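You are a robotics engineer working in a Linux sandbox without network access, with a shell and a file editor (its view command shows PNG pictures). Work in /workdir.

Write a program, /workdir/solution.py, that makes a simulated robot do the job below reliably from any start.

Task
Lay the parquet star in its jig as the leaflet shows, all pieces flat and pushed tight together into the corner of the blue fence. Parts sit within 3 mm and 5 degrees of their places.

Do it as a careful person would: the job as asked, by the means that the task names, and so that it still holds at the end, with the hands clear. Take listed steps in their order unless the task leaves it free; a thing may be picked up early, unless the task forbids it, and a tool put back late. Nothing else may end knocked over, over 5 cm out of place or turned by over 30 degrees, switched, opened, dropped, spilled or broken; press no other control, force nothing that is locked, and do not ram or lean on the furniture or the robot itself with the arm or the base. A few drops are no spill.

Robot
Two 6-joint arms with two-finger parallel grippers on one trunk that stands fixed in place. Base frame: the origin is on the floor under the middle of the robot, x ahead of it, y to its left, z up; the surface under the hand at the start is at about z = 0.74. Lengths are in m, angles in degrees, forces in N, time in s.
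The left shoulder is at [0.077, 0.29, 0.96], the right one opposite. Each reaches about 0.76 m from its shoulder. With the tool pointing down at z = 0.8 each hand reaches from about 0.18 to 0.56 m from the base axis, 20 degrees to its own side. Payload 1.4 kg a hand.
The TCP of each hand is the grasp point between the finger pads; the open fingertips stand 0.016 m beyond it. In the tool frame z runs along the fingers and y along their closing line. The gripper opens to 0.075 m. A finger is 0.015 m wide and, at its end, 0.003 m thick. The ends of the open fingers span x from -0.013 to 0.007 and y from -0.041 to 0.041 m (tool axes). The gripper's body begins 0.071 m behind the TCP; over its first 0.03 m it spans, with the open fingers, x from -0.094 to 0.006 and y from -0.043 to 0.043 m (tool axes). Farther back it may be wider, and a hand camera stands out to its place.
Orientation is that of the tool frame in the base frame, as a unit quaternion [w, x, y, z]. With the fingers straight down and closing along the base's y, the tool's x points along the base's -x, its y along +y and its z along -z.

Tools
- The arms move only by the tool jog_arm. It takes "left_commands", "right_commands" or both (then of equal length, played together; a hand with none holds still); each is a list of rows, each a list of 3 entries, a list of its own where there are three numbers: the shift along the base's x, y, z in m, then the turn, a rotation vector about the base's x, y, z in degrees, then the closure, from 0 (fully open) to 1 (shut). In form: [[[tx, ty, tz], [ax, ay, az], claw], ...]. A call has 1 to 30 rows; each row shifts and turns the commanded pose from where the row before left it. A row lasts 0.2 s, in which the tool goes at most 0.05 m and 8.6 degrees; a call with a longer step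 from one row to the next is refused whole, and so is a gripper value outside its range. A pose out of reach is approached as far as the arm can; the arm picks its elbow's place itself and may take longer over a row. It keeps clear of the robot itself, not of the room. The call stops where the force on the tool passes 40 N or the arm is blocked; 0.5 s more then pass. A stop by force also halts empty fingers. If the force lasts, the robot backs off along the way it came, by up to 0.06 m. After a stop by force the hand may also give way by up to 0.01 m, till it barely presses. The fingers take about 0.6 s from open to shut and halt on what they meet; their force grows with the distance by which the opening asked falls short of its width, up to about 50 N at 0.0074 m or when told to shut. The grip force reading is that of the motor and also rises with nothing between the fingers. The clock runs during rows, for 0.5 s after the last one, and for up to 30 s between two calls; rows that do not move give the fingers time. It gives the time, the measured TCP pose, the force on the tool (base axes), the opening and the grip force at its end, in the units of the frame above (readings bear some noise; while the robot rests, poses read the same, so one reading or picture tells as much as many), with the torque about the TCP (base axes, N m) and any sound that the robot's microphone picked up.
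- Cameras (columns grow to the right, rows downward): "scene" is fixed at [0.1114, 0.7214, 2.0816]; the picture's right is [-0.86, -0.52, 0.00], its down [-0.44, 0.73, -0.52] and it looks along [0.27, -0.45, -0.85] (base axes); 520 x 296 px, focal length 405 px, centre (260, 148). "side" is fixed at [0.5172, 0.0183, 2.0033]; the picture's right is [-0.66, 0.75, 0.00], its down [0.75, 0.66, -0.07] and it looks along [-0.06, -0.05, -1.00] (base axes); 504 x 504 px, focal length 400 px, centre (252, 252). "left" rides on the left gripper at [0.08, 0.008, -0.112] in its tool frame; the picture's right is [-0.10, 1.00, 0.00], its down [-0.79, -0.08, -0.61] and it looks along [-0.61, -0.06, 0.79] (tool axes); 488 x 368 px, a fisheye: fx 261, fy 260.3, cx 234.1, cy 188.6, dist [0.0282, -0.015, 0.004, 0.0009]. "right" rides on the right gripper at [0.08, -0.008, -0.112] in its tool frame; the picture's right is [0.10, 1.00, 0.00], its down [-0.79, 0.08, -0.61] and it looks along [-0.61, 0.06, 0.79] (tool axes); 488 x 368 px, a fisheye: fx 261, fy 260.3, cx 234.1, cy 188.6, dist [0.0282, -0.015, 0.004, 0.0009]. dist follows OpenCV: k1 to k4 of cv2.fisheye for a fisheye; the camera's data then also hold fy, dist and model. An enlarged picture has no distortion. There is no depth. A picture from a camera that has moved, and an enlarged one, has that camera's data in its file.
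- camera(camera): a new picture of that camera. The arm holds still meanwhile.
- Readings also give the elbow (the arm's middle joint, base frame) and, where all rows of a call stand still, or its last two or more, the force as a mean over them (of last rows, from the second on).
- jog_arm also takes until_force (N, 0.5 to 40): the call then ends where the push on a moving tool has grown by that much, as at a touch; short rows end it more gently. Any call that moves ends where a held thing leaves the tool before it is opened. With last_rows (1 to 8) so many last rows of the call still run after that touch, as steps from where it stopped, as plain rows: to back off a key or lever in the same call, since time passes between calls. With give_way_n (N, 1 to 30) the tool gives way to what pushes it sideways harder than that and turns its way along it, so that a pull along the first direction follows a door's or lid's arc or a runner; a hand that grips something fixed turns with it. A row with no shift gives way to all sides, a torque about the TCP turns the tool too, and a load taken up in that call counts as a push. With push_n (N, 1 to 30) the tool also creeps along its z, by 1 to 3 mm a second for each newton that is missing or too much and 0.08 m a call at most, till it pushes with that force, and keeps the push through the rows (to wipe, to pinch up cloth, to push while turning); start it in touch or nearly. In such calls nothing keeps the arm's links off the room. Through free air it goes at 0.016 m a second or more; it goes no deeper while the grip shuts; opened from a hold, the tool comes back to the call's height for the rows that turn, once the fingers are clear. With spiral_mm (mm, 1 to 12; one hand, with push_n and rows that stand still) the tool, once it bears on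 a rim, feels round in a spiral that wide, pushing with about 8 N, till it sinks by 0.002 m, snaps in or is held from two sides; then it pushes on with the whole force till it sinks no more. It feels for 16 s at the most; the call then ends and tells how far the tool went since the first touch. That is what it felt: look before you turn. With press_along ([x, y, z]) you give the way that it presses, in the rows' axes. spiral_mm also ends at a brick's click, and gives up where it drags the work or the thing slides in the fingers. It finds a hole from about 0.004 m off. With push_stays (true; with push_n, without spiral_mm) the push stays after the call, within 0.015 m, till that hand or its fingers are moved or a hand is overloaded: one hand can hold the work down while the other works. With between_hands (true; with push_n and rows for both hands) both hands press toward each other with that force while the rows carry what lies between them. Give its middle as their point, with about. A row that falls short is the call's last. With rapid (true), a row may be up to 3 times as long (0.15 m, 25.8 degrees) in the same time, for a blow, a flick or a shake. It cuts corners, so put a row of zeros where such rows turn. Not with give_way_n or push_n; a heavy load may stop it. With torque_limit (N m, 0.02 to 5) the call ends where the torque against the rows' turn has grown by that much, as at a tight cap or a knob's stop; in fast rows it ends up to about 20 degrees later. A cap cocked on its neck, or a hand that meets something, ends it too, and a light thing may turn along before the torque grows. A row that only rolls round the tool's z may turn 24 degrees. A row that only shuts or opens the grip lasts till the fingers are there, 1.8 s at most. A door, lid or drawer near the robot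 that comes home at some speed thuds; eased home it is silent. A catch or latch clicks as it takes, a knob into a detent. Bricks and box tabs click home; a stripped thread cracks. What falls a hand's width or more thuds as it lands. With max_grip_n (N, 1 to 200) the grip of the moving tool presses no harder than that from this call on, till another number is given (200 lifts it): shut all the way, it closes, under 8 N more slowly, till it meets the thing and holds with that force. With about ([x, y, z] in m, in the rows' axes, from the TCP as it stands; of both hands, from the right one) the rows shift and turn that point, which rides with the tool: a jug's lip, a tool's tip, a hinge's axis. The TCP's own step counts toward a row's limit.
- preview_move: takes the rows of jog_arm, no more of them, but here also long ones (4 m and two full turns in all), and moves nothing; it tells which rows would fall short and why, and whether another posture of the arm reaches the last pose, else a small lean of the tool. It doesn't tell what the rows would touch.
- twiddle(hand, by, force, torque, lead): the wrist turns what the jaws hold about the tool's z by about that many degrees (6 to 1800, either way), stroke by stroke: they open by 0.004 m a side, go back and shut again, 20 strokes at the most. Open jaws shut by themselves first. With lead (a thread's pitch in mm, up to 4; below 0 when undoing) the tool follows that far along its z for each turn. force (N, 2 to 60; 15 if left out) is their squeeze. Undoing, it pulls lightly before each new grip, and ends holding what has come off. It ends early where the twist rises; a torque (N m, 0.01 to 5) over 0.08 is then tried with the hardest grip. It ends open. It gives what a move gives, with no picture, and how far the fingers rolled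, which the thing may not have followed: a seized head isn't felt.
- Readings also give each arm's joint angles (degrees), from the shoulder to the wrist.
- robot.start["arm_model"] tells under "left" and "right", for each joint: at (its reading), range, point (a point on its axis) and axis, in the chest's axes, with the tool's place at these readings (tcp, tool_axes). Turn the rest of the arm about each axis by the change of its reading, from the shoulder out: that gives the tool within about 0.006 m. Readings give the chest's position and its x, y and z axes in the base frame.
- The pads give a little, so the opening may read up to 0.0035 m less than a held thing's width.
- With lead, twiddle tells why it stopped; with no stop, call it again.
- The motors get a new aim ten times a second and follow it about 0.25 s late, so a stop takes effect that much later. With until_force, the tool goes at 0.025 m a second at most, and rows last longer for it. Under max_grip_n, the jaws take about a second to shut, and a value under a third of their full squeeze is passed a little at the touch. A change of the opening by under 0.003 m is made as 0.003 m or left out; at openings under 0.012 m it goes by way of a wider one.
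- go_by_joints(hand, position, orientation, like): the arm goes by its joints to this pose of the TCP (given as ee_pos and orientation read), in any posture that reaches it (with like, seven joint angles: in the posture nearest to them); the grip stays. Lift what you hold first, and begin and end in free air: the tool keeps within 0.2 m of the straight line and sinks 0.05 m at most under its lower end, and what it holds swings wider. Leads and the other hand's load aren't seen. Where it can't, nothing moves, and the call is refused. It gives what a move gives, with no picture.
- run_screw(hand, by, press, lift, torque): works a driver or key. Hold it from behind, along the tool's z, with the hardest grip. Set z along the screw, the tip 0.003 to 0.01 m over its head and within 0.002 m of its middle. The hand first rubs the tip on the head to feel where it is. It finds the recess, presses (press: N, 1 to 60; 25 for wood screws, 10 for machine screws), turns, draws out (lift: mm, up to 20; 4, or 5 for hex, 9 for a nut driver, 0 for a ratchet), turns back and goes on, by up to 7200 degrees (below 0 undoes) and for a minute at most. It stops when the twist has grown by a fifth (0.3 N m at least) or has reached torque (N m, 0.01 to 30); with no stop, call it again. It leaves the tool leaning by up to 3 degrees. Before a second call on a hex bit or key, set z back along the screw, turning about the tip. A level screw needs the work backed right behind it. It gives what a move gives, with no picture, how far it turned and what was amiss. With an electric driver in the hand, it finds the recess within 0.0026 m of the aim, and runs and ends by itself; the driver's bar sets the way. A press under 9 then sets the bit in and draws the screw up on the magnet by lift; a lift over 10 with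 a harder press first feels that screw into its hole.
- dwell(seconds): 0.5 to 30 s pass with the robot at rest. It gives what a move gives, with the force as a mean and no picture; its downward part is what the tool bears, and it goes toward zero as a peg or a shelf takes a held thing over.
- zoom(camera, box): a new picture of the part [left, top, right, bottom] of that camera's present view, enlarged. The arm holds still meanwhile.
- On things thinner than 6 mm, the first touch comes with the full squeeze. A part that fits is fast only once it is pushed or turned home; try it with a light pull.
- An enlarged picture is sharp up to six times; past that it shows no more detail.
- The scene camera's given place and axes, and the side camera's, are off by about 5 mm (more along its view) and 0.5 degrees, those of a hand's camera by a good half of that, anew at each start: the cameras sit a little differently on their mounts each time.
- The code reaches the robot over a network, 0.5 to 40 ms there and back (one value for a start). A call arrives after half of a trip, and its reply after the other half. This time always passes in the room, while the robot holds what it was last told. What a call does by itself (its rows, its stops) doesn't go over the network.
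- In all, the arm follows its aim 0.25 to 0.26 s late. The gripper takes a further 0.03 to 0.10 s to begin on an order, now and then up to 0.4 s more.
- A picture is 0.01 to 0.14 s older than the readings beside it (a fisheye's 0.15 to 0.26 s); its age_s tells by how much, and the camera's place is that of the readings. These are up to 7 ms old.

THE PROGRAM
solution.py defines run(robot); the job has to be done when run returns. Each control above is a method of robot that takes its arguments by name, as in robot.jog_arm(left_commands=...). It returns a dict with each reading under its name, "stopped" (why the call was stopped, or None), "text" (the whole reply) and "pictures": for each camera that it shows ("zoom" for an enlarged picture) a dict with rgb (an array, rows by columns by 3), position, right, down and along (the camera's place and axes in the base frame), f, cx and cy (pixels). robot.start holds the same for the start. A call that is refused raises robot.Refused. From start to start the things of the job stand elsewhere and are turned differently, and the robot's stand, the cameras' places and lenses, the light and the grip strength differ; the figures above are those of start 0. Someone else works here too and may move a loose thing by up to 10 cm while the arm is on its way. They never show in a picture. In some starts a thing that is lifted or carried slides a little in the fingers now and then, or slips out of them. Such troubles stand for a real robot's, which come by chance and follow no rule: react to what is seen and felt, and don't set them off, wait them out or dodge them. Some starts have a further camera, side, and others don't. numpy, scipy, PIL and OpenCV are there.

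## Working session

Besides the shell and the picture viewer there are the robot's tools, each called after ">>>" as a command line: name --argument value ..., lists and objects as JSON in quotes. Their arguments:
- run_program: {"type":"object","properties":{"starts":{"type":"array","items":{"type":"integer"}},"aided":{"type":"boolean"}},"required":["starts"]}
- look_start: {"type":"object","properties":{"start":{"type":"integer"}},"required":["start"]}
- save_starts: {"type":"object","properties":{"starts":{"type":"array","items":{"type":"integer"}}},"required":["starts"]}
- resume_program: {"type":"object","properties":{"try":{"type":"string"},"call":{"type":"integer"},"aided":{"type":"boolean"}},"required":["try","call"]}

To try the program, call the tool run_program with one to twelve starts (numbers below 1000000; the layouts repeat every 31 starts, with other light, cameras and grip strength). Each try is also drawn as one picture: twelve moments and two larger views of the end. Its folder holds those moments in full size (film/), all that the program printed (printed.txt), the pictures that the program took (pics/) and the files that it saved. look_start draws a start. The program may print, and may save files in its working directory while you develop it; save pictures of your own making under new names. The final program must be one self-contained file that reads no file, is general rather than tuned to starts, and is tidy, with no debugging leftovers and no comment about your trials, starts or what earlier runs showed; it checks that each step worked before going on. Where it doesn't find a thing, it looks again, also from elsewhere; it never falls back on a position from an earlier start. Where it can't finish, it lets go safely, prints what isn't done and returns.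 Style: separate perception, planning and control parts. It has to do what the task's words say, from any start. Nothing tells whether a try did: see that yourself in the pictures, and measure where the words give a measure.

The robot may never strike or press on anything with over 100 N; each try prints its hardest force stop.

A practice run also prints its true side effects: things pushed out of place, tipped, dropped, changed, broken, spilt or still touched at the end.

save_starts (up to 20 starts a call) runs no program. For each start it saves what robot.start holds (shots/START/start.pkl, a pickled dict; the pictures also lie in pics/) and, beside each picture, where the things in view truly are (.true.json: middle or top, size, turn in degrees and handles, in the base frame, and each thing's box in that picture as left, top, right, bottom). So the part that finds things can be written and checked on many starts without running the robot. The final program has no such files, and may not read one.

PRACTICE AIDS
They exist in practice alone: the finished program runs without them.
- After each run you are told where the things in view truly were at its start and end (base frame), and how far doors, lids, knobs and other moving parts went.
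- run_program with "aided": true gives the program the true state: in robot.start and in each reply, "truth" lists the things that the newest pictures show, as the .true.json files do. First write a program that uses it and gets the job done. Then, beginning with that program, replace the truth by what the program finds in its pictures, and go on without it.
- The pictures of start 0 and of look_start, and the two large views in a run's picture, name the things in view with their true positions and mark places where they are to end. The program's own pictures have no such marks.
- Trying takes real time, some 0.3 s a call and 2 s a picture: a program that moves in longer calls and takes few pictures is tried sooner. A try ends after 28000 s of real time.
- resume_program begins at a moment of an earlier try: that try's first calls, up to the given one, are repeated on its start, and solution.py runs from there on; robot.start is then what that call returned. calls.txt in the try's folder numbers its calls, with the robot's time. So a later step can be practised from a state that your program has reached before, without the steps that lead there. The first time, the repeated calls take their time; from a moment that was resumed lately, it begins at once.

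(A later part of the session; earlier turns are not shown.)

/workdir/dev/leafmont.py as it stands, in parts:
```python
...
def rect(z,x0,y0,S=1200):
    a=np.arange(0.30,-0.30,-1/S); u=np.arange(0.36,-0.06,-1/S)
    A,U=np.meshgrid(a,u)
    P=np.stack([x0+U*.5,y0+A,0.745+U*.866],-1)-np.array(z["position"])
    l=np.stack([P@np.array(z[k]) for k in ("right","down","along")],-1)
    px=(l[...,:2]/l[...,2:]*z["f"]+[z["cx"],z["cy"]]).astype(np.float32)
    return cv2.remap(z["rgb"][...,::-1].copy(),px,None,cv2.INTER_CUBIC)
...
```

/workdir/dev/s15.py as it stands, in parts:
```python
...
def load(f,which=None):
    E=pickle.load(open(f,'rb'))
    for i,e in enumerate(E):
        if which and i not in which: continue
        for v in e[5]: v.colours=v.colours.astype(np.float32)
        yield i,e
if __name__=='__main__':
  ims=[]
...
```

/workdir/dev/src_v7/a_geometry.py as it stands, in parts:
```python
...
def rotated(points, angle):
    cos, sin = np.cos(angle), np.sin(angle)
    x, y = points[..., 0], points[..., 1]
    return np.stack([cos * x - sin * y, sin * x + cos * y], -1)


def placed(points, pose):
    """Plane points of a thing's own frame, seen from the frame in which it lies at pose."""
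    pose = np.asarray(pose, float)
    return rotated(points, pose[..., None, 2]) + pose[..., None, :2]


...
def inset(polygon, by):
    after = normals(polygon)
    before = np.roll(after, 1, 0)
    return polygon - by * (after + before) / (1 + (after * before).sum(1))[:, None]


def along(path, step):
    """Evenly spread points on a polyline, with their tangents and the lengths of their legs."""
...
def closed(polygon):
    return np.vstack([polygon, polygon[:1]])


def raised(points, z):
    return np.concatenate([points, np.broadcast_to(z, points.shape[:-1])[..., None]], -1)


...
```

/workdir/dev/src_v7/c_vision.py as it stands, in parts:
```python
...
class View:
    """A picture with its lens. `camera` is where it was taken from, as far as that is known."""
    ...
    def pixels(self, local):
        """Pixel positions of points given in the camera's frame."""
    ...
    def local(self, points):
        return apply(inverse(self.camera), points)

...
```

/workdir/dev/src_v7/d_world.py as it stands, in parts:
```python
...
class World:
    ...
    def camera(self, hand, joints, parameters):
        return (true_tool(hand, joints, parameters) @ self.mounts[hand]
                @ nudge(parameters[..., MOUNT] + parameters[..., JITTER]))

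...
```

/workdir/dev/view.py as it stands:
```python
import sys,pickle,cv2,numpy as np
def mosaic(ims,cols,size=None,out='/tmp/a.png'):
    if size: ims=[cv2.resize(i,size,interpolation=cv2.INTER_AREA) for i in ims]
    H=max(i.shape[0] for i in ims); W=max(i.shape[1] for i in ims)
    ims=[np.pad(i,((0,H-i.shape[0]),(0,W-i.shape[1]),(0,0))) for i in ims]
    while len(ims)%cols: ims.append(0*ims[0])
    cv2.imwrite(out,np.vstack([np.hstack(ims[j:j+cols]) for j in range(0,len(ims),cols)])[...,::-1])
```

View /tmp/a.png

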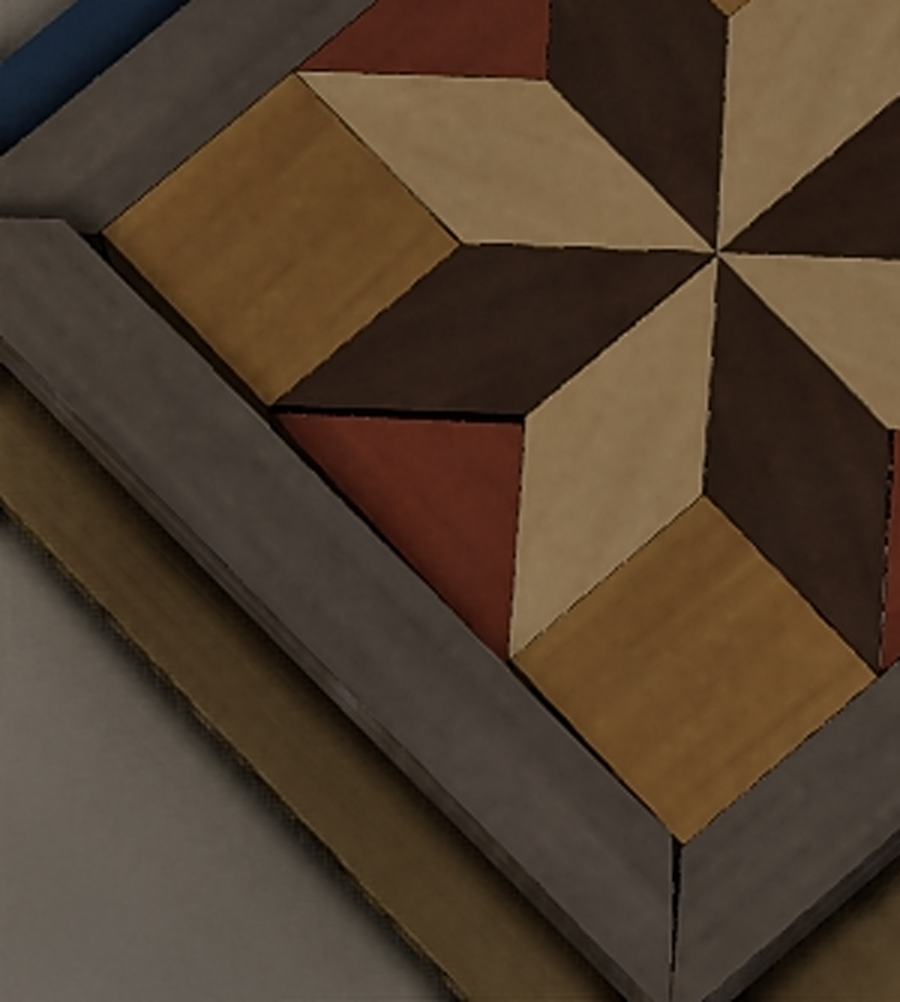

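```bash
cd /workdir; cat dev/m.py; python - <<'E'
import cv2, numpy as np, glob
fs=sorted(glob.glob('runs/055_start172/pics/*_*.png'))[-13:-1]
ims=[cv2.imread(f) for f in fs]; print(fs)
cv2.imwrite('/tmp/a.png',np.vstack([np.hstack(ims[i:i+3]) for i in range(0,12,3)]))
im=cv2.imread('runs/055_start175/end.png')
cv2.imwrite('/tmp/b.png',cv2.resize(im,None,fx=2,fy=2,interpolation=cv2.INTER_CUBIC))
E
tail -22 runs/055_start175/log.txt
```

```text
import sys,cv2; sys.path[:0]=['/workdir/dev']
from view import mosaic
d=sys.argv[1]; cols=int(sys.argv[2]); names=sys.argv[3:]
ims=[cv2.imread('/workdir/runs/%s/%s.%s'%(d,n,'jpg' if n.isdigit() else 'png'))[...,::-1].copy() for n in names]
for im,n in zip(ims,names): cv2.putText(im,n,(4,14),0,.5,(255,255,0),1)
mosaic(ims,cols)
['runs/055_start172/pics/709_right.png', 'runs/055_start172/pics/714_right.png', 'runs/055_start172/pics/719_left.png', 'runs/055_start172/pics/725_left.png', 'runs/055_start172/pics/731_left.png', 'runs/055_start172/pics/736_right.png', 'runs/055_start172/pics/741_left.png', 'runs/055_start172/pics/747_right.png', 'runs/055_start172/pics/751_left.png', 'runs/055_start172/pics/755_right.png', 'runs/055_start172/pics/760_left.png', 'runs/055_start172/pics/762_left.png']
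1063       pic 143 r tip [-0.7  -0.82 -1.14] seen 18 0.87 J0.73 
1063    pushed (349,104,-89) miss [-1.62 -0.69] 0.5 | C(-0.9,-1.2,0.3) D(-1.9,-1.3,0.3)
1070       pic 144 r tip [ 0.61 -0.64  1.18] seen 18 0.87 J0.57 
1073 PUSH right r15 (349,104,-89) (324,157,761 h82 t39 r0) open 0 by [11. 12.] gain 1.2 expect (350,104,-89)
1076     lower True [-0.26 -0.06 -0.09] F [-0.7 -0.4  1.9]
1076     stroke lag [-2.37  0.43 -1.16] F [-3.9 -4.7  0.6]
1081       pic 145 r tip [0.09 0.75 0.17] seen 18 0.86 J0.74 
1081    pushed (350,105,-89) miss [-0.05  0.64] 0.4 | C(-0.5,-1.4,0.2)
1089       pic 146 l tip [-0.5   1.44  0.09] seen 14 0.92 J0.83 
1095       pic 147 r tip [ 1.7  -1.5   0.47] seen 15 0.91 J0.84 
1102       pic 148 l tip [ 1.29 -0.19  0.09] seen 19 0.92 J0.75 
1107       pic 149 r tip [-0.92 -0.52 -0.04] seen 20 0.88 J0.55 
1108       stray s16 1 (394,40,z21 n1.00) 1.78 flat
1108 REVIEW A(-0.0,-1.7,0.1) T3(-1.1,-1.5,0.4) C(-1.4,-1.9,0.3) D(-0.8,-0.3,0.4)
1108 ===== D
1114 PUSH right r5 (458,-2,1) (434,-28,761 h91 t36 r0) open 75 by [ 4. 11.] gain 1.4 expect (459,-0,1)
1117     lower True [-1.06  1.74 -1.23] F [0.  0.6 1.5]
1118     stroke lag [-2.02 -3.53 -3.13] F [-2.6 -4.9  0.3]
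1122       pic 150 r tip [ 0.92 -0.23  0.35] seen 18 0.86  
1122    pushed (459,-1,1) miss [ 0.09 -0.6 ] -0.3 | D(-1.3,-0.4,0.1)
1122 DONE {'carry': 24, 'push': 44, 'fetch': 9} cpu 151
1122 A(0.1,-0.4,0.0) B(-0.4,-0.1,0.1) S1(-0.0,0.0,0.1) T1(0.0,0.1,0.1) T2(0.1,-0.2,0.1) D1(0.0,-0.0,0.1) D2(0.1,-0.1,0.1) D4(0.2,-0.1,0.1) D3(0.1,0.1,0.1) S2(0.1,0.2,0.1) S3(0.2,-0.3,0.1) D6(0.3,-0.2,0.2) D5(0.1,0.2,0.0) D8(0.2,-0.1,0.1) D7(0.1,0.0,-0.0) S4(-0.1,-0.2,-0.1) T3(-0.1,-0.1,-0.0) T4(0.3,-0.2,0.1) C(-0.6,-0.7,-0.0) D(-1.3,-0.4,0.1)
```

View /tmp/a.png

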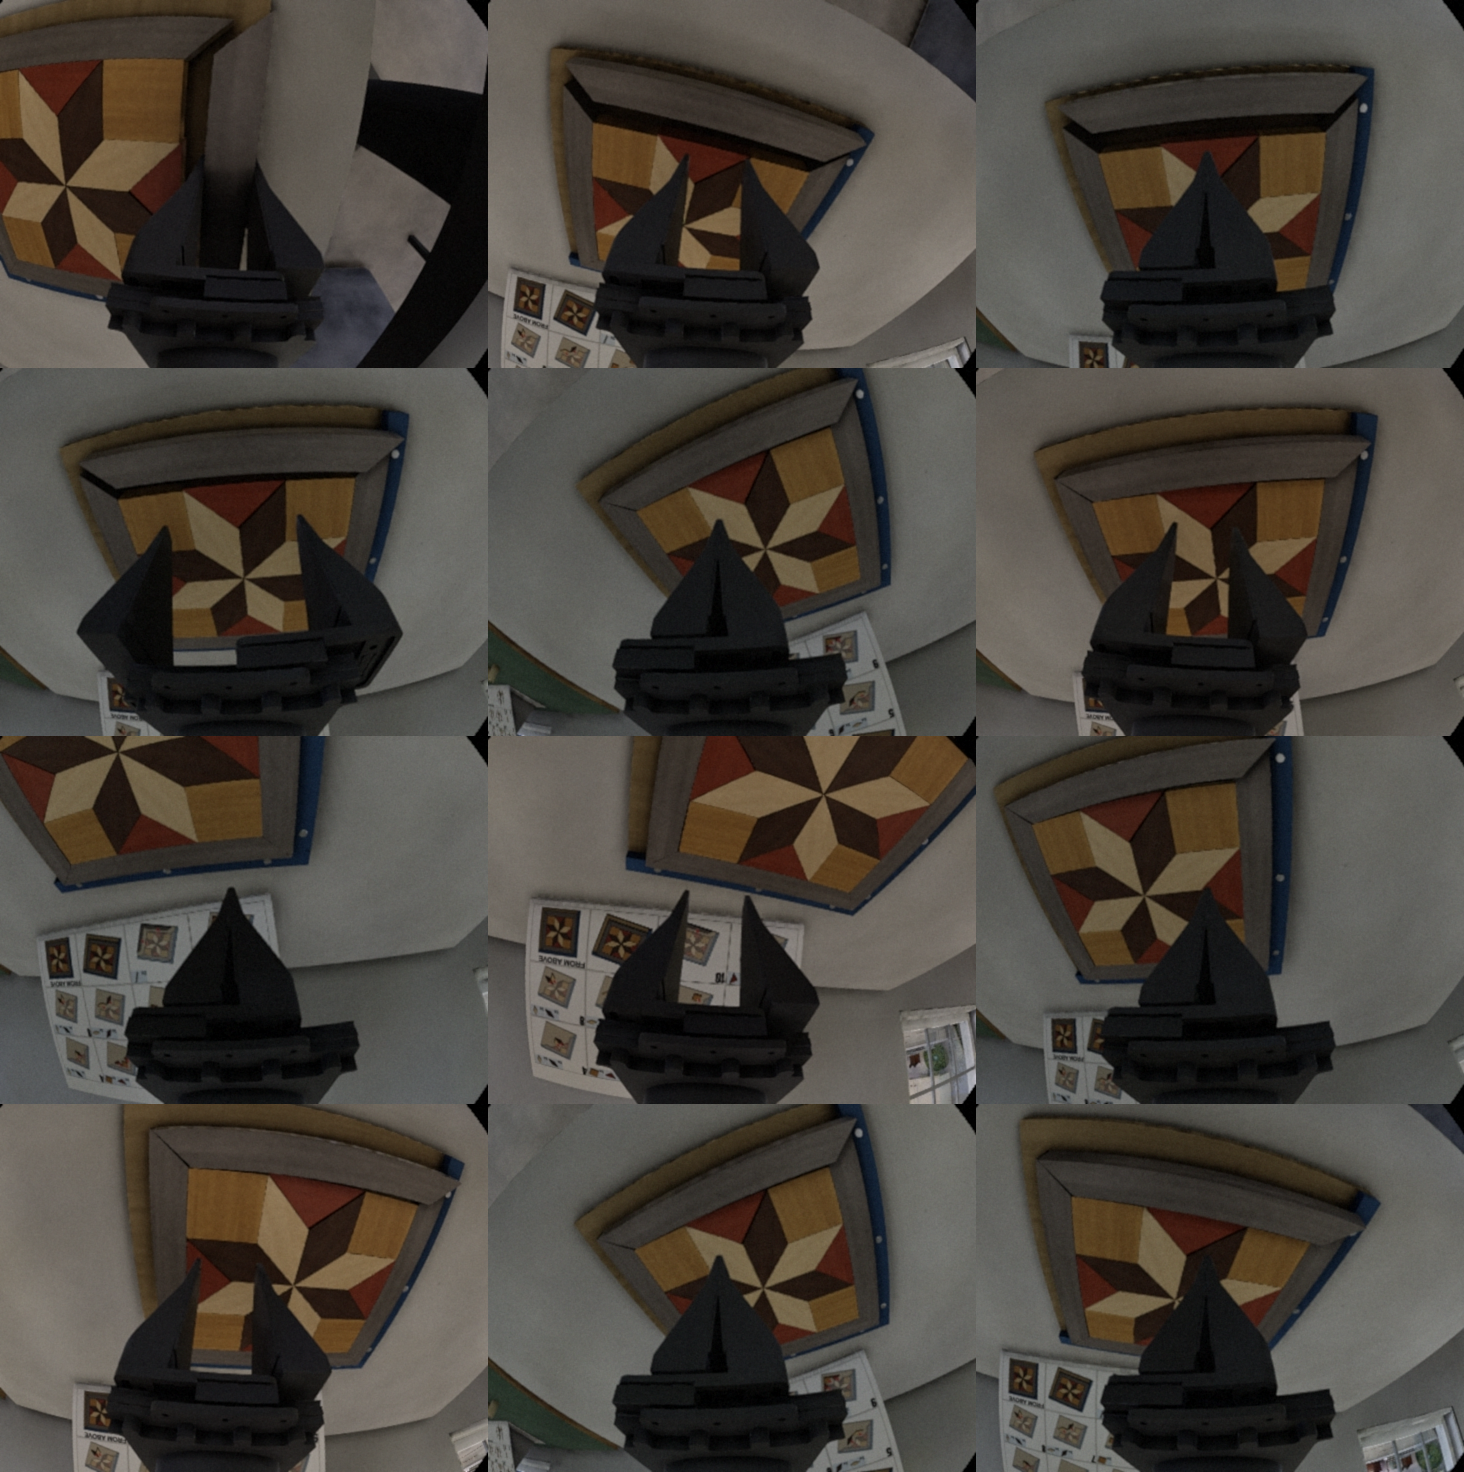

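View /tmp/b.png

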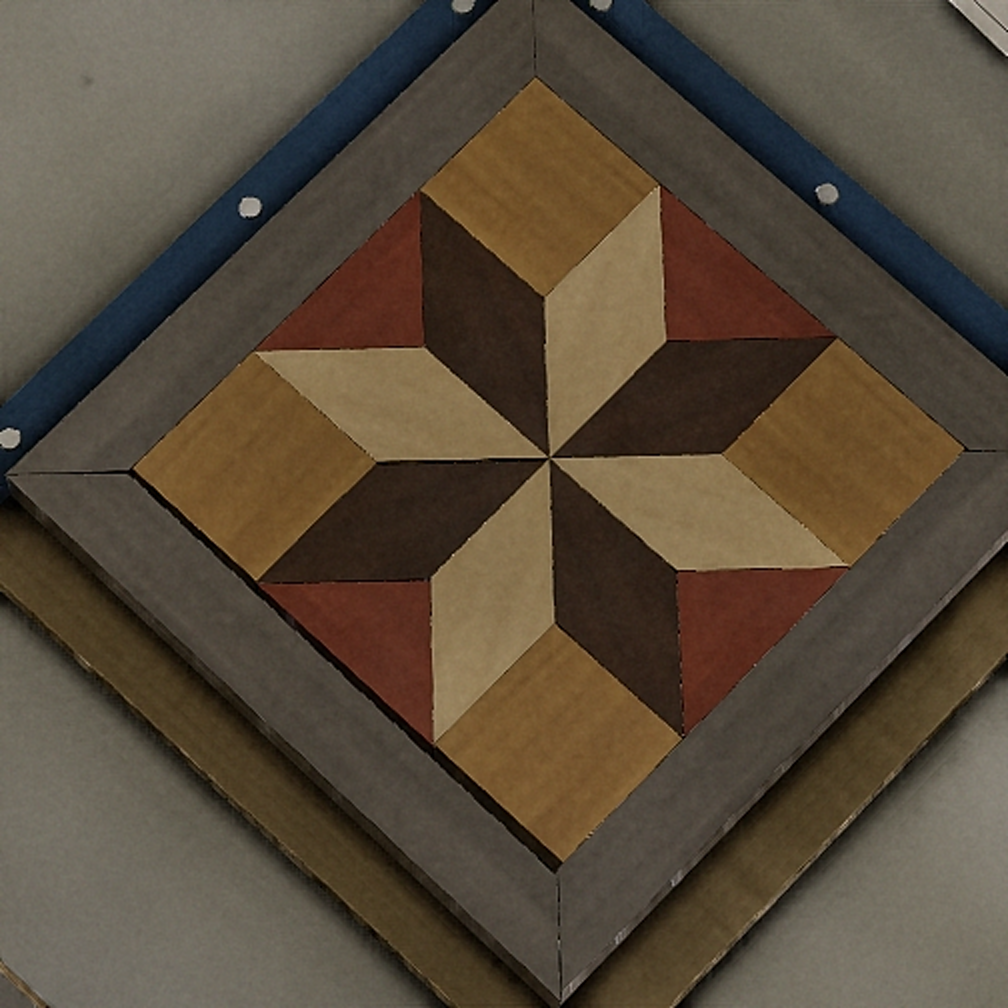

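```bash
cd /workdir/dev; cat tracing.py | head -60; cat sol_dev.py; cat build.py; ls -d ../runs/*/end.png | awk -F/ '{print $3}' | tr '\n' ' '
```

```text
# development tracing: wraps the program's methods, writes log.txt
import sys,time,pickle,copyreg,traceback,functools,os
import h_job as H
from h_job import *
import h_job,g_control,f_plan
np.set_printoptions(suppress=True,linewidth=200,precision=1)
SH={s.name:s for s in PIECE_SHAPES+(JIG,)}
def _shape(n): return SH[n]
copyreg.pickle(Shape,lambda s:(_shape,(s.name,)))
def _slot(i): return SLOTS[i]
copyreg.pickle(Slot,lambda s:(_slot,(SLOTS.index(s),)))
NAMES='A B S1 T1 T2 D1 D2 D4 D3 S2 S3 D6 D5 D8 D7 S4 T3 T4 C D'.split()
LOG=[None]; T0=[time.time()]; COUNT={}
def log(*a):
    print('%4d'%(time.time()-T0[0]),*a,file=LOG[0],flush=True)
def nm(p): return {'m':'m','w':'w','o':'s','c':'t','a':'r','j':'J'}[p.shape.name[0]]+(str(p.world.pieces.index(p)) if p.shape is not JIG else '')
def ps(p): return '(%.0f,%.0f,%.0f)'%(p[0]*1e3,p[1]*1e3,wrap(p[2])/DEG)
def pp(P): return '(%.0f,%.0f,%.0f h%.0f t%.0f r%.0f)'%(*(P[:3]*1e3),wrap(P[3])/DEG,P[4]/DEG,P[5]/DEG)
def errs(job,all=False):
    out=[]
    for s,p in job.laid.items():
        e=relative(job.world.jig.pose,p.pose)-job.target(s)
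        if all or job.error(s)>1.0*MM: out.append('%s(%.1f,%.1f,%.1f)'%(NAMES[SLOTS.index(s)],e[0]*1e3,e[1]*1e3,wrap(e[2],s.shape.period)/DEG))
    return ' '.join(out)
def wrapm(cls,name,before=None,after=None):
    f=getattr(cls,name)
    @functools.wraps(f)
    def g(self,*a,**k):
        c=before(self,*a,**k) if before else None; r=f(self,*a,**k)
        if after: after(self,r,c,*a,**k)
        return r
    setattr(cls,name,g)
def count(k): COUNT[k]=COUNT.get(k,0)+1
wrapm(Job,'complete',lambda j,s:log('=====',NAMES[len(s)-1]))
wrapm(Job,'carry',lambda j,p:(count('carry'),log('CARRY',p.hand,nm(p.piece),ps(p.piece.pose),pp(p.posture),'open %.0f'%(p.opening*1e3),'->',ps(p.goal),'final' if p.final else 'STAGE','cost %.1f'%p.cost)),
      lambda j,r,c,p:log('   carried',r,'off',((relative(j.world.jig.pose,p.piece.pose)-p.goal)[:2]*1e3),'%.1f'%(wrap(relative(j.world.jig.pose,p.piece.pose)[2]-p.goal[2],p.piece.shape.period)/DEG)))
wrapm(Job,'push',lambda j,p:(count('push'),log('DRAG' if p.drag else 'PUSH',p.hand,nm(p.piece),ps(p.piece.pose),pp(p.posture),'open %.0f'%(p.opening*1e3),'by',(p.stroke*1e3).round(),'gain %.1f'%p.gain,'expect',ps(p.outcome[p.piece]))),
      lambda j,r,c,p:log('   pushed',ps(p.piece.pose),'miss',(p.piece.pose-p.outcome[p.piece])[:2]*1e3,'%.1f'%(wrap((p.piece.pose-p.outcome[p.piece])[2],p.piece.shape.period)/DEG),'|',errs(j)))
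wrapm(Job,'lay_anew',lambda j,s:(count('anew'),log('ANEW',NAMES[SLOTS.index(s)],errs(j))))
wrapm(Job,'review',None,lambda j,r,c:log('REVIEW',errs(j)))
wrapm(Job,'fetch',lambda j,p:(count('fetch'),log('fetch',[nm(q) for q in p])))
wrapm(Job,'search_table',lambda j,p:None if j.all_found() else (count('search'),log('SEARCH, have',sum(p.present for p in j.world.pieces))))
wrapm(Job,'seek',lambda j,p,*s:(count('seek'),log('SEEK',nm(p),ps(p.pose),*s)),lambda j,r,c,p,*s:log('   sought',p.present,ps(p.pose)))
def fd(at): return 'None' if at is None else '(%.0f,%.0f,z%.0f n%.2f)'%(*at[:2,3]*1e3,(at[2,3]-TABLE)*1e3,at[2,2])
wrapm(Job,'see_to',lambda j,p,s:log('SEE_TO',nm(p)),lambda j,r,c,p,at:log('   seen to',r))
wrapm(Job,'lies_flat',None,lambda j,r,c,p,v:r or log('NOTFLAT',nm(p)))
wrapm(StraySearch,'best',None,lambda S,r,c:LOG[0] and log('      stray',nm(S.piece),len(S.plans),fd(r.frame@frame(MIDDLE)),'%.2f'%r.rate,'flat' if r.flat else ''))
wrapm(Arm,'rake',lambda a,p:(count('rake'),log('RAKE',p.hand,pp(p.posture),'by',(p.stroke*1e3).round(),'cost %.1f'%p.cost)))
wrapm(Arm,'rescue',lambda a,p,q,s:(count('rescue'),log('RESCUE',p.hand,nm(q),pp(p.posture),'open %.0f'%(p.opening*1e3),'->',pp(p.goal),'ROLL'*p.rolls,'cost %.1f'%p.cost)),lambda a,r,c,*x:log('   rescued',fd(r@frame(MIDDLE))))
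wrapm(Arm,'set_opening',None,lambda a,r,c,o:o==0 and log('    shut %.1f'%(a.opening*1e3)))
def _old(self,k):
    if k=='searches': return 0
    if k=='on_edge': return None
    if k=='seen_to': self.seen_to=[]; return self.seen_to
    raise AttributeError(k)
Thing.__getattr__=_old
def main(robot,Job_=Job,upto=None,logfile='log.txt'):
    LOG[0]=open(logfile,'w'); T0[0]=time.time(); COUNT.clear(); job=Job_(robot); c0=time.process_time(); res='DONE'
    if upto: del SLOTS[upto:]
    try: job.do()
import sys; sys.path[:0]=['/workdir/dev','/workdir/src']
import real
def run(robot): real.go(robot)
import glob,re
parts=[re.sub(r'^from \w+ import \*\n\n','',open(p).read()) for p in sorted(glob.glob('/workdir/src/[a-h]_*.py'))]
open('/workdir/solution.py','w').write('\n\n'.join(parts))
016_start0 017_start33 017_start41 017_start46 017_start48 017_start50 017_start53 017_start54 017_start56 017_start58 017_start60 018_start56 019_start62 019_start64 019_start65 019_start67 019_start71 019_start73 029_start77 029_start82 029_start84 029_start85 029_start86 029_start95 034_start102 034_start103 034_start104 034_start105 034_start106 034_start107 034_start109 034_start110 034_start111 034_start112 034_start114 034_start118 036_start102 036_start104 036_start106 036_start109 037_start102 037_start104 037_start106 037_start109 038_start102 038_start104 038_start106 038_start109 039_start120 039_start122 039_start124 039_start126 041_start131 041_start132 041_start134 041_start139 041_start141 041_start147 041_start148 041_start149 041_start150 041_start152 041_start154 041_start156 042_start160 042_start161 042_start162 042_start163 042_start164 042_start165 042_start166 042_start167 042_start168 042_start169 042_start170 042_start171 055_start172 055_start173 055_start174 055_start175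 055_start176 055_start177 055_start178 055_start179 055_start180 055_start181 055_start182 055_start184 
```

```bash
cd /workdir; cat src/g_control.py; cat src/e_slide.py
```

```text
from f_plan import *

# ======================================================================================
# Control: moving an arm, gripping, putting down and pushing
# ======================================================================================

ROWS_PER_CALL = 30
# The most that a row may shift, turn and straighten the arm. If a nearly straight arm bends fast,
# its fingertips stray far from their readings.
ROW_LIMITS = np.array([49 * MM, 8.5, 0.05])
BLOCKED = 6 * MM


class Arm:
    """Moves one arm so that its tool truly follows postures, as far as the world knows its errors."""

    def __init__(self, robot, world, hand):
        self.robot, self.world, self.hand = robot, world, hand
        self.take(robot.start)
        self.aim, self.asked, self.load = self.reading, self.opening, None
        self.posture, self.aim_known = self.present_posture(), True

    def take(self, reply):
        self.reading, self.opening = read_tool(reply, self.hand), reply[self.hand + "_gripper_width"]

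    @property
    def tool(self):
        return self.world.tool(self.hand, self.reading)

    @property
    def lag(self):
        """How far the fingertips are from where they were sent."""
        return fingertips(self.tool) - self.posture[:3]

    def present_posture(self):
        return upright_posture(self.tool)

    def play(self, postures, rest=1):
        """Sends the tool through postures, a row each, and tells whether it got to the end."""
        closure, rows = float(np.clip(1 - self.asked / MAX_OPENING, 0, 1)), []
        if len(postures):
            self.posture = postures[-1]
            for aim in forward(self.hand, within_limits(self.world.joints_for(self.hand, tool_frame(postures)))):
                shift, spin = aim[:3, 3] - self.aim[:3, 3], rotation_vector(aim[:3, :3] @ self.aim[:3, :3].T) / DEG
                bending = abs(straightness(self.hand, aim) - straightness(self.hand, self.aim))
                parts = 1 + int(max((length(shift), length(spin), bending) / ROW_LIMITS))
                rows += [[(shift / parts).tolist(), (spin / parts).tolist(), closure]] * parts
                self.aim = aim
        rows += [[[0, 0, 0], [0, 0, 0], closure]] * rest
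        for first in range(0, len(rows), ROWS_PER_CALL):
            reply = self.robot.jog_arm(**{self.hand + "_commands": rows[first:first + ROWS_PER_CALL]})
            self.take(reply)
            if reply["stopped"]:
                self.recover()
                return False
        return True

    def recover(self):
        """After a stop the robot aims at where the tool has come to rest."""
        self.take(self.robot.dwell(seconds=1))
        self.aim, self.posture, self.aim_known = self.reading, self.present_posture(), False

    def straight(self, goal, stride=9 * MM, rest=1):
        return self.play(line(self.posture, goal, stride), rest)

    def travel(self, goal, opening=None):
        """Rises clear of the pieces and goes to a posture in free air."""
        top = cruising(self.posture, self.load)
        rise = line(self.posture, top, 12 * MM) if top[2] > self.posture[2] + MM else np.zeros((0, 6))
        if opening is not None and abs(opening - self.asked) > MM:
            if len(rise) and not self.play(rise, 0):
                return False
            rise, self.asked = rise[:0], opening
        if not self.play(np.vstack([rise, route(self.world, self.hand, top, goal, self.load)]), 2):
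            return False
        astray = length(self.reading[:3, 3] - self.aim[:3, 3])
        if astray > (9 * MM if self.aim_known else 3 * MM):
            self.aim = self.reading
            self.straight(self.posture, rest=2)
        self.aim_known = True
        return True

    def lower(self, goal):
        """Comes down to a posture and tells whether nothing was in the way."""
        free = self.straight(goal) and self.lag[2] < BLOCKED
        if not free:
            self.world.mishaps.append(goal)
        return free

    def set_opening(self, opening):
        self.asked = opening
        self.play([])

    def look(self, calibrate=False):
        view = View(self.robot.camera(camera=self.hand)["pictures"][self.hand])
        if calibrate:
            self.world.calibrate_mount(self.hand, view, self.opening)
        self.world.observe(self.hand, view, self.reading, self.opening, self.load)
        return view

    def grip(self, piece):
        """Shuts the fingers and tells whether they met anything; their opening shows which way up a strip is."""
        self.set_opening(0)
        met = self.opening > THICKNESS / 2
        if met and piece.shape is STRIP:
            piece.on_edge = bool(self.opening < (THICKNESS + BORDER) / 2 - MM)
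        return met

    def holds(self, shape):
        return -5 * MM < self.opening - GRIP_WIDTH[shape] < 2.5 * MM

    def pick(self, plan):
        """Grips a piece; if that fails, the fingers are open again."""
        if not (self.travel(cruising(plan.posture), plan.opening) and self.lower(plan.posture)):
            return False
        planned = tool_frame(plan.posture)
        slip = (inverse(self.tool) @ planned)[:3, 3] * (1, 0, 1)
        if not (self.grip(plan.piece) and self.holds(plan.piece.shape)):
            self.world.mishaps.append(plan.posture)
            self.set_opening(plan.opening)
            return False
        self.load = Load(plan.piece, frame(slip) @ inverse(planned) @ plan.piece.frame, plan.posture)
        plan.piece.present, plan.piece.in_hand = False, True
        return True

    def put_down(self, goal):
        """Lowers the load to a pose in the jig's frame, and tells whether it got there."""
        def there():
            pose = compose(self.world.jig.pose, goal)
            return holding(self.load, pose, self.world.level_at(pose[:2]))

        for _ in range(2):
            if not (self.travel(cruising(there(), self.load)) and self.holds(self.load.piece.shape)):
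                return False
            self.look()
            if length(there()[:2] - self.posture[:2]) > 1.5 * MM:
                self.straight(cruising(there(), self.load))
            if self.lower(shifted(there(), (0, 0, -MM))):
                return True
        return False

    def put_back(self):
        """Returns the load, if it is still there, to where it was taken."""
        if self.holds(self.load.piece.shape):
            self.travel(cruising(self.load.origin, self.load))
            self.lower(self.load.origin)
        if not self.holds(self.load.piece.shape):
            self.load.piece.on_edge = None
        self.let_go(2 * UNSURE)

    def let_go(self, spread):
        """Opens the fingers a little and notes that the load lies under them."""
        load, self.load = self.load, None
        self.world.put_by(self.hand, load.piece, flat_pose(self.tool @ load.grasp), spread)
        load.piece.sightings, load.piece.seen_to = 2, []
        self.set_opening(GRIP_WIDTH[load.piece.shape] + 2 * RELEASE)

    def push(self, plan):
        """Makes a push and draws back from the piece; tells whether the fingers got down to it."""
        if not (self.travel(cruising(plan.posture), plan.opening) and self.lower(plan.posture)):
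            return False
        way = plan.stroke / max(length(plan.stroke), MM)
        if self.straight(shifted(plan.posture, plan.stroke), 6 * MM):
            back = min(4 * MM - min(self.lag[:2] @ way, 0), length(plan.stroke))
            self.straight(shifted(self.posture, -back * way), rest=0)
        return True

    def drag(self, plan):
        """Draws a piece along by its top; the arm's give sets the force."""
        planned_at = plan.piece.pose
        if not self.travel(cruising(plan.posture), plan.opening):
            return False
        self.look()
        touch = shifted(plan.posture, (plan.piece.pose - planned_at)[:2])
        self.world.mishaps.append(plan.posture)
        depth = np.interp(length(touch[:2] - shoulder(self.hand)[:2]), (0.4, 0.7), (5 * MM, 15 * MM))
        if not (self.straight(cruising(touch)) and self.straight(shifted(touch, (0, 0, -depth)))):
            return False
        return self.straight(shifted(self.posture, plan.stroke), 6 * MM)

    def rake(self, plan):
        """Like a push, but the fingers come from higher up and go back there."""
        if self.travel(shifted(plan.posture, RISE), 0) and self.lower(plan.posture):
            self.straight(shifted(plan.posture, plan.stroke), 6 * MM)
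            self.world.mishaps.append(plan.posture)
        self.straight(shifted(self.posture, RISE))

    def rescue(self, plan, piece, stray):
        """Lifts a stray piece and lets it down elsewhere; gives the frame at which it was left."""
        at = stray.frame
        if self.travel(shifted(plan.posture, RISE), plan.opening) and self.lower(plan.posture):
            self.world.mishaps.append(plan.posture)
            if self.grip(piece) and bool(piece.on_edge) == plan.rolls:
                self.load = Load(piece, inverse(self.tool) @ at, plan.posture)
                at = self.set_down(plan)
            else:
                self.set_opening(plan.opening)
        self.straight(shifted(self.posture, RISE))
        return at

    def set_down(self, plan):
        """Takes a rescued piece to its place and lets it go; gives its frame at that moment."""
        if self.straight(shifted(plan.posture, RISE / 2)) and self.travel(cruising(plan.goal, self.load)):
            self.lower(plan.goal)
        at, self.load.piece.on_edge, self.load = self.tool @ self.load.grasp, None, None
        self.set_opening(BORDER if plan.rolls else plan.opening)
        if plan.rolls:
            self.straight(retreated(self.posture), 6 * MM)
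        return at
from d_world import *

# ======================================================================================
# Planning: how pieces slide when the fingertips push them
# ======================================================================================

SLIDE_STEP = 2 * MM
WOOD_FRICTION, FINGER_FRICTION = 0.5, 0.35
FRICTION_RADIUS = 0.78
FINGER_MOBILITY = 0.3
LONGEST_STRETCH = 5 * MM


def contacts(first, second):
    """For pairs of quadrilaterals: their gap, the normal toward the second, and the two points
    at which they meet first, with the gaps there."""
    rows = np.arange(len(first))
    both = np.stack([first, second], 1)
    across = normals(both)
    apart = ((across @ both[:, ::-1].swapaxes(-1, -2)).min(-1) - (across * both).sum(-1)).reshape(-1, 8)
    side, face = np.divmod(apart.argmax(1), 4)
    normal, start = across[rows, side, face], both[rows, side, face]
    facing = (across[rows, 1 - side] * normal[:, None]).sum(-1).argmin(1)
    ends = both[rows[:, None], 1 - side[:, None], (facing[:, None] + (0, 1)) % 4]
    span = length(both[rows, side, (face + 1) % 4] - start)[:, None]
    run = cross(normal[:, None], ends - start[:, None])
    kept = np.clip(run, 0, span)
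    share = (kept - run[:, :1]) / np.minimum(run[:, 1:] - run[:, :1], -1e-9)
    points = ends[:, :1] + np.clip(share, 0, 1)[..., None] * (ends[:, 1:] - ends[:, :1])
    gaps = ((points - start[:, None]) * normal[:, None]).sum(-1) + (abs(share - 0.5) > 0.502)
    return apart.max(1), normal * (1 - 2 * side)[:, None], points, gaps


def contact_forces(jacobian, mobility, slack, friction, forces, rounds=40):
    """Normal and frictional forces that keep the contacts from closing further."""
    response = (jacobian.multiply(mobility) @ jacobian.T).tocsr()
    rate = 1 / (abs(response) @ np.ones(len(slack)) + 1e-9)
    ahead, count = forces, len(friction)
    for _ in range(rounds):
        new = ahead - rate * (response @ ahead + slack)
        new[:count] = np.maximum(new[:count], 0)
        new[count:] = np.clip(new[count:], -friction * new[:count], friction * new[:count])
        ahead, forces = new + 0.8 * (new - forces), new
    return forces


def slide(shapes, poses, walls, prints, ways, steps, grippiness=1.0, parting=0.0):
    """Simulates pushes side by side and gives the poses as (push, step, piece, pose).

    Each push moves a pair of finger prints, held by a spring, along its way. Overlaps at the start
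    are kept unless they are less than `parting`.
    """
    pushes, count = len(ways), len(shapes)
    outlines = np.array([shape.outline for shape in shapes] + list(walls))
    local = np.concatenate([np.broadcast_to(outlines, (pushes,) + outlines.shape), prints], 1)
    bodies = count + 2
    owner = np.r_[np.arange(count), [count] * len(walls), count + 1, count + 1].astype(int)
    state = np.tile(np.vstack([poses, np.zeros((2, 3))]), (pushes, 1, 1))
    mobility = [SQUARE.area / shape.area * np.array([1, 1, (FRICTION_RADIUS * shape.radius) ** -2]) for shape in shapes]
    mobility = np.tile(np.r_[np.ravel(mobility), 0, 0, 0, FINGER_MOBILITY, FINGER_MOBILITY, 0], pushes)
    radii = np.array([shape.radius for shape in shapes] + [0, 0])
    first, second = np.array([(i, j) for i, j in itertools.combinations(range(len(owner)), 2)
                              if owner[i] != owner[j]]).T
    by_finger = owner[second] == count + 1
    friction = np.where(by_finger, FINGER_FRICTION, WOOD_FRICTION) * np.broadcast_to(grippiness, pushes)[:, None]
    resting = placed(local[0], state[0, owner])
    at_rest = np.where(by_finger, 0, gap(resting[first], resting[second]))
    apart, overlap = np.tile(at_rest, (pushes, 1)), at_rest * (at_rest < -parting)
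    awake = np.tile((np.arange(bodies) == count + 1) | (parting > 0), (pushes, 1))
    forces = np.zeros((2, pushes, len(first), 2))
    history = [state[:, :count]]
    for step in range(1, steps + 1):
        push, pair = np.nonzero((apart < 2 * SLIDE_STEP) & (awake[:, owner[first]] | awake[:, owner[second]]))
        corners = [placed(local[push, part[pair]], state[push, owner[part[pair]]]) for part in (first, second)]
        apart[push, pair], normal, points, gaps = contacts(*corners)
        row, end = np.nonzero(gaps < 2 * SLIDE_STEP)
        push, pair = push[row], pair[row]
        meeting = owner[np.c_[first[pair], second[pair]]]
        levers = points[row, end, None] - state[push[:, None], meeting, :2]
        axes = np.stack([normal[row], normal[row, ::-1] * (-1, 1)])[:, :, None] * np.array([[-1], [1]])
        entries = np.concatenate([axes, cross(levers, axes)[..., None]], -1)
        columns = np.broadcast_to(3 * (bodies * push[:, None] + meeting)[..., None] + np.arange(3), entries.shape)
        jacobian = sparse.csr_matrix((entries.ravel(), columns.ravel(), np.arange(0, entries.size + 1, 6)),
                                     shape=(2 * len(row), state.size))
        move = np.zeros_like(state)
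        stretch = step * SLIDE_STEP * ways - state[:, -1, :2]
        move[:, -1, :2] = stretch * np.minimum(1, LONGEST_STRETCH / length(stretch))[:, None]
        slack = jacobian @ move.ravel() + np.r_[gaps[row, end] - overlap[pair], np.zeros(len(row))]
        found = contact_forces(jacobian, mobility, slack, friction[push, pair], forces[:, push, pair, end].ravel())
        forces[:] = 0
        forces[:, push, pair, end] = found.reshape(2, -1)
        move += (mobility * (jacobian.T @ found)).reshape(state.shape)
        state = state + move
        swept = length(move[..., :2]) + abs(move[..., 2]) * radii
        awake |= swept > 0.02 * MM
        apart -= swept[:, owner[first]] + swept[:, owner[second]]
        history.append(state[:, :count])
    return np.stack(history, 1)


def part_overlaps(world):
    """Shifts the estimates of pieces on the board that reach a little into each other or the fence."""
    pieces = [piece for piece in world.pieces if piece.present and piece.level == BOARD]
    if pieces:
        fences, no_fingers = [placed(fence, world.jig.pose) for fence in FENCES], np.array([[box(8, 9, 8, 9)] * 2])
        poses = slide([piece.shape for piece in pieces], [piece.pose for piece in pieces], fences,
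                      no_fingers, np.array([(1.0, 0)]), 3, grippiness=0, parting=6 * MM)[0, -1]
        for piece, pose in zip(pieces, poses):
            world.loosen(piece, pose - piece.pose)
            world.state[piece.index] = pose
```

```bash
cd /workdir/dev; cat > audit.py <<'E'
# rectify an end zoom to the plane of the tops and measure the outer pieces
import sys,glob,json,os; sys.path[:0]=['/workdir/dev','/workdir/src']
from h_job import *
S=3.0  # px per mm
LO,HI=-275,25
N=int((HI-LO)*S)
def topix(p): return np.stack([(HI-p[...,1]*1e3)*S,(HI-p[...,0]*1e3)*S],-1)-.5   # col=-y,row=-x
def synth():
    im=np.zeros((N,N,3),np.float32); m=np.zeros((N,N),np.uint8); masks=[]
    for k,s in enumerate(SLOTS):
        o=placed(inset(s.shape.outline,-PLAY),s.pose); P=np.int32(topix(o)*16)
        cv2.fillConvexPoly(im,P,[float(c) for c in s.shape.colour],cv2.LINE_8,4)
    return im
SY=cv2.GaussianBlur(synth(),(0,0),1.5)
def rectify(d):
    f=sorted(glob.glob(d+'/pics/*_zoom.json'))[-1]; j=json.load(open(f)); rgb=cv2.imread(f[:-4]+'png')[...,::-1]; j['rgb']=rgb
    v=View(j)
    ray=v.camera[:3,:3]@np.r_[(v.size/2-v.centre)/v.focal,1]; c=v.camera[:3,3]+ray*(BOARD-v.camera[2,3])/ray[2]
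    best=None
    q=np.array([(-.25,-.25),(0,-.25),(0,0),(-.25,0)])
    g=lambda a:np.float32(a[...,0]+.5*a[...,1]+.5*a[...,2])
    inner=np.zeros((N,N),np.uint8); cv2.fillConvexPoly(inner,np.int32(topix(box(-.208,-.015,-.208,-.015))),1)
    for yaw in (-6,-3,0,3,6):
        w=rotated(q+.122,yaw*DEG)+c[:2]
        H=cv2.getPerspectiveTransform(np.float32(topix(q)),np.float32(v.pixels(v.local(raised(w,BOARD+THICKNESS)))))
        r=cv2.warpPerspective(g(v.colours),H,(N,N),flags=cv2.WARP_INVERSE_MAP|cv2.INTER_LINEAR)
        a,b=np.int32(topix(np.array([-.03,-.03]))),np.int32(topix(np.array([-.21,-.21])))
        res=cv2.matchTemplate(r,g(SY)[a[1]:b[1],a[0]:b[0]],cv2.TM_CCOEFF_NORMED); _,mx,_,loc=cv2.minMaxLoc(res)
        if best is None or mx>best[0]: best=mx,H@np.array([[1,0,loc[0]-a[0]],[0,1,loc[1]-a[1]],[0,0,1]])
    H=best[1]
    a,b=np.int32(topix(np.array([-.018,-.018]))),np.int32(topix(np.array([-.208,-.208]))); T=np.array([[1,0,a[0]],[0,1,a[1]],[0,0,1.]])
    for _ in range(2):
        r=cv2.warpPerspective(v.colours,H,(N,N),flags=cv2.WARP_INVERSE_MAP|cv2.INTER_LINEAR)
        tpl=np.zeros((N,N),np.float32)
        for s in SLOTS:
            m=np.zeros((N,N),np.uint8); cv2.fillConvexPoly(m,np.int32(topix(placed(inset(s.shape.outline,4*MM) if s.shape is not TRIANGLE else s.shape.outline*.6,s.pose))),1)
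            cv2.fillConvexPoly(tpl,np.int32(topix(placed(inset(s.shape.outline,-PLAY),s.pose))*16),float(np.median(g(r)[m>0])),cv2.LINE_8,4)
        tpl=cv2.GaussianBlur(tpl,(0,0),2)
        cc,W=cv2.findTransformECC(tpl[a[1]:b[1],a[0]:b[0]].copy(),g(r),np.float32(T[:2]),cv2.MOTION_AFFINE,(3,60,1e-6),None,3)
        H=H@np.vstack([W,(0,0,1)])@np.linalg.inv(T)
    return cv2.warpPerspective(np.ascontiguousarray(rgb),H,(N,N),flags=cv2.WARP_INVERSE_MAP|cv2.INTER_CUBIC),cc
def marked(im):
    im=np.clip(im.astype(np.float32)*110/np.median(im[100:700,100:700])*.8,0,255).astype(np.uint8)
    for s in SLOTS[-2:]+SLOTS[:2]:
        for p in topix(along(closed(placed(inset(s.shape.outline,-PLAY),s.pose)),20*MM)[0]): cv2.circle(im,tuple(np.int32(p*16)),20,(0,255,255),-1,cv2.LINE_AA,4)
    return im
if __name__=='__main__':
    rows=[]
    for d in sys.argv[1:]:
        try: im,cc=rectify(d)
        except Exception as e: print(d,'fail',e); continue
        im=marked(im); cv2.imwrite(d+'/rect.png',im[...,::-1]); print(d,'%.3f'%cc)
        r0,r1=int((HI+205)*S),int((HI+255)*S)
        row=np.hstack([im[r0:r1,40:-40],im.transpose(1,0,2)[r0:r1,40:-40]]).copy()
        cv2.putText(row,d.split('/')[-1],(300,140),0,.6,(255,255,0),2); rows.append(row)
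    cv2.imwrite('/tmp/a.png',np.vstack(rows)[...,::-1])
E
python audit.py ../runs/055_*
```

```text
../runs/055_start172 0.986
../runs/055_start173 0.992
../runs/055_start174 0.993
../runs/055_start175 0.989
../runs/055_start176 0.987
../runs/055_start177 0.993
../runs/055_start178 0.995
../runs/055_start179 0.994
../runs/055_start180 0.993
../runs/055_start181 0.990
../runs/055_start182 0.995
../runs/055_start184 0.993
```

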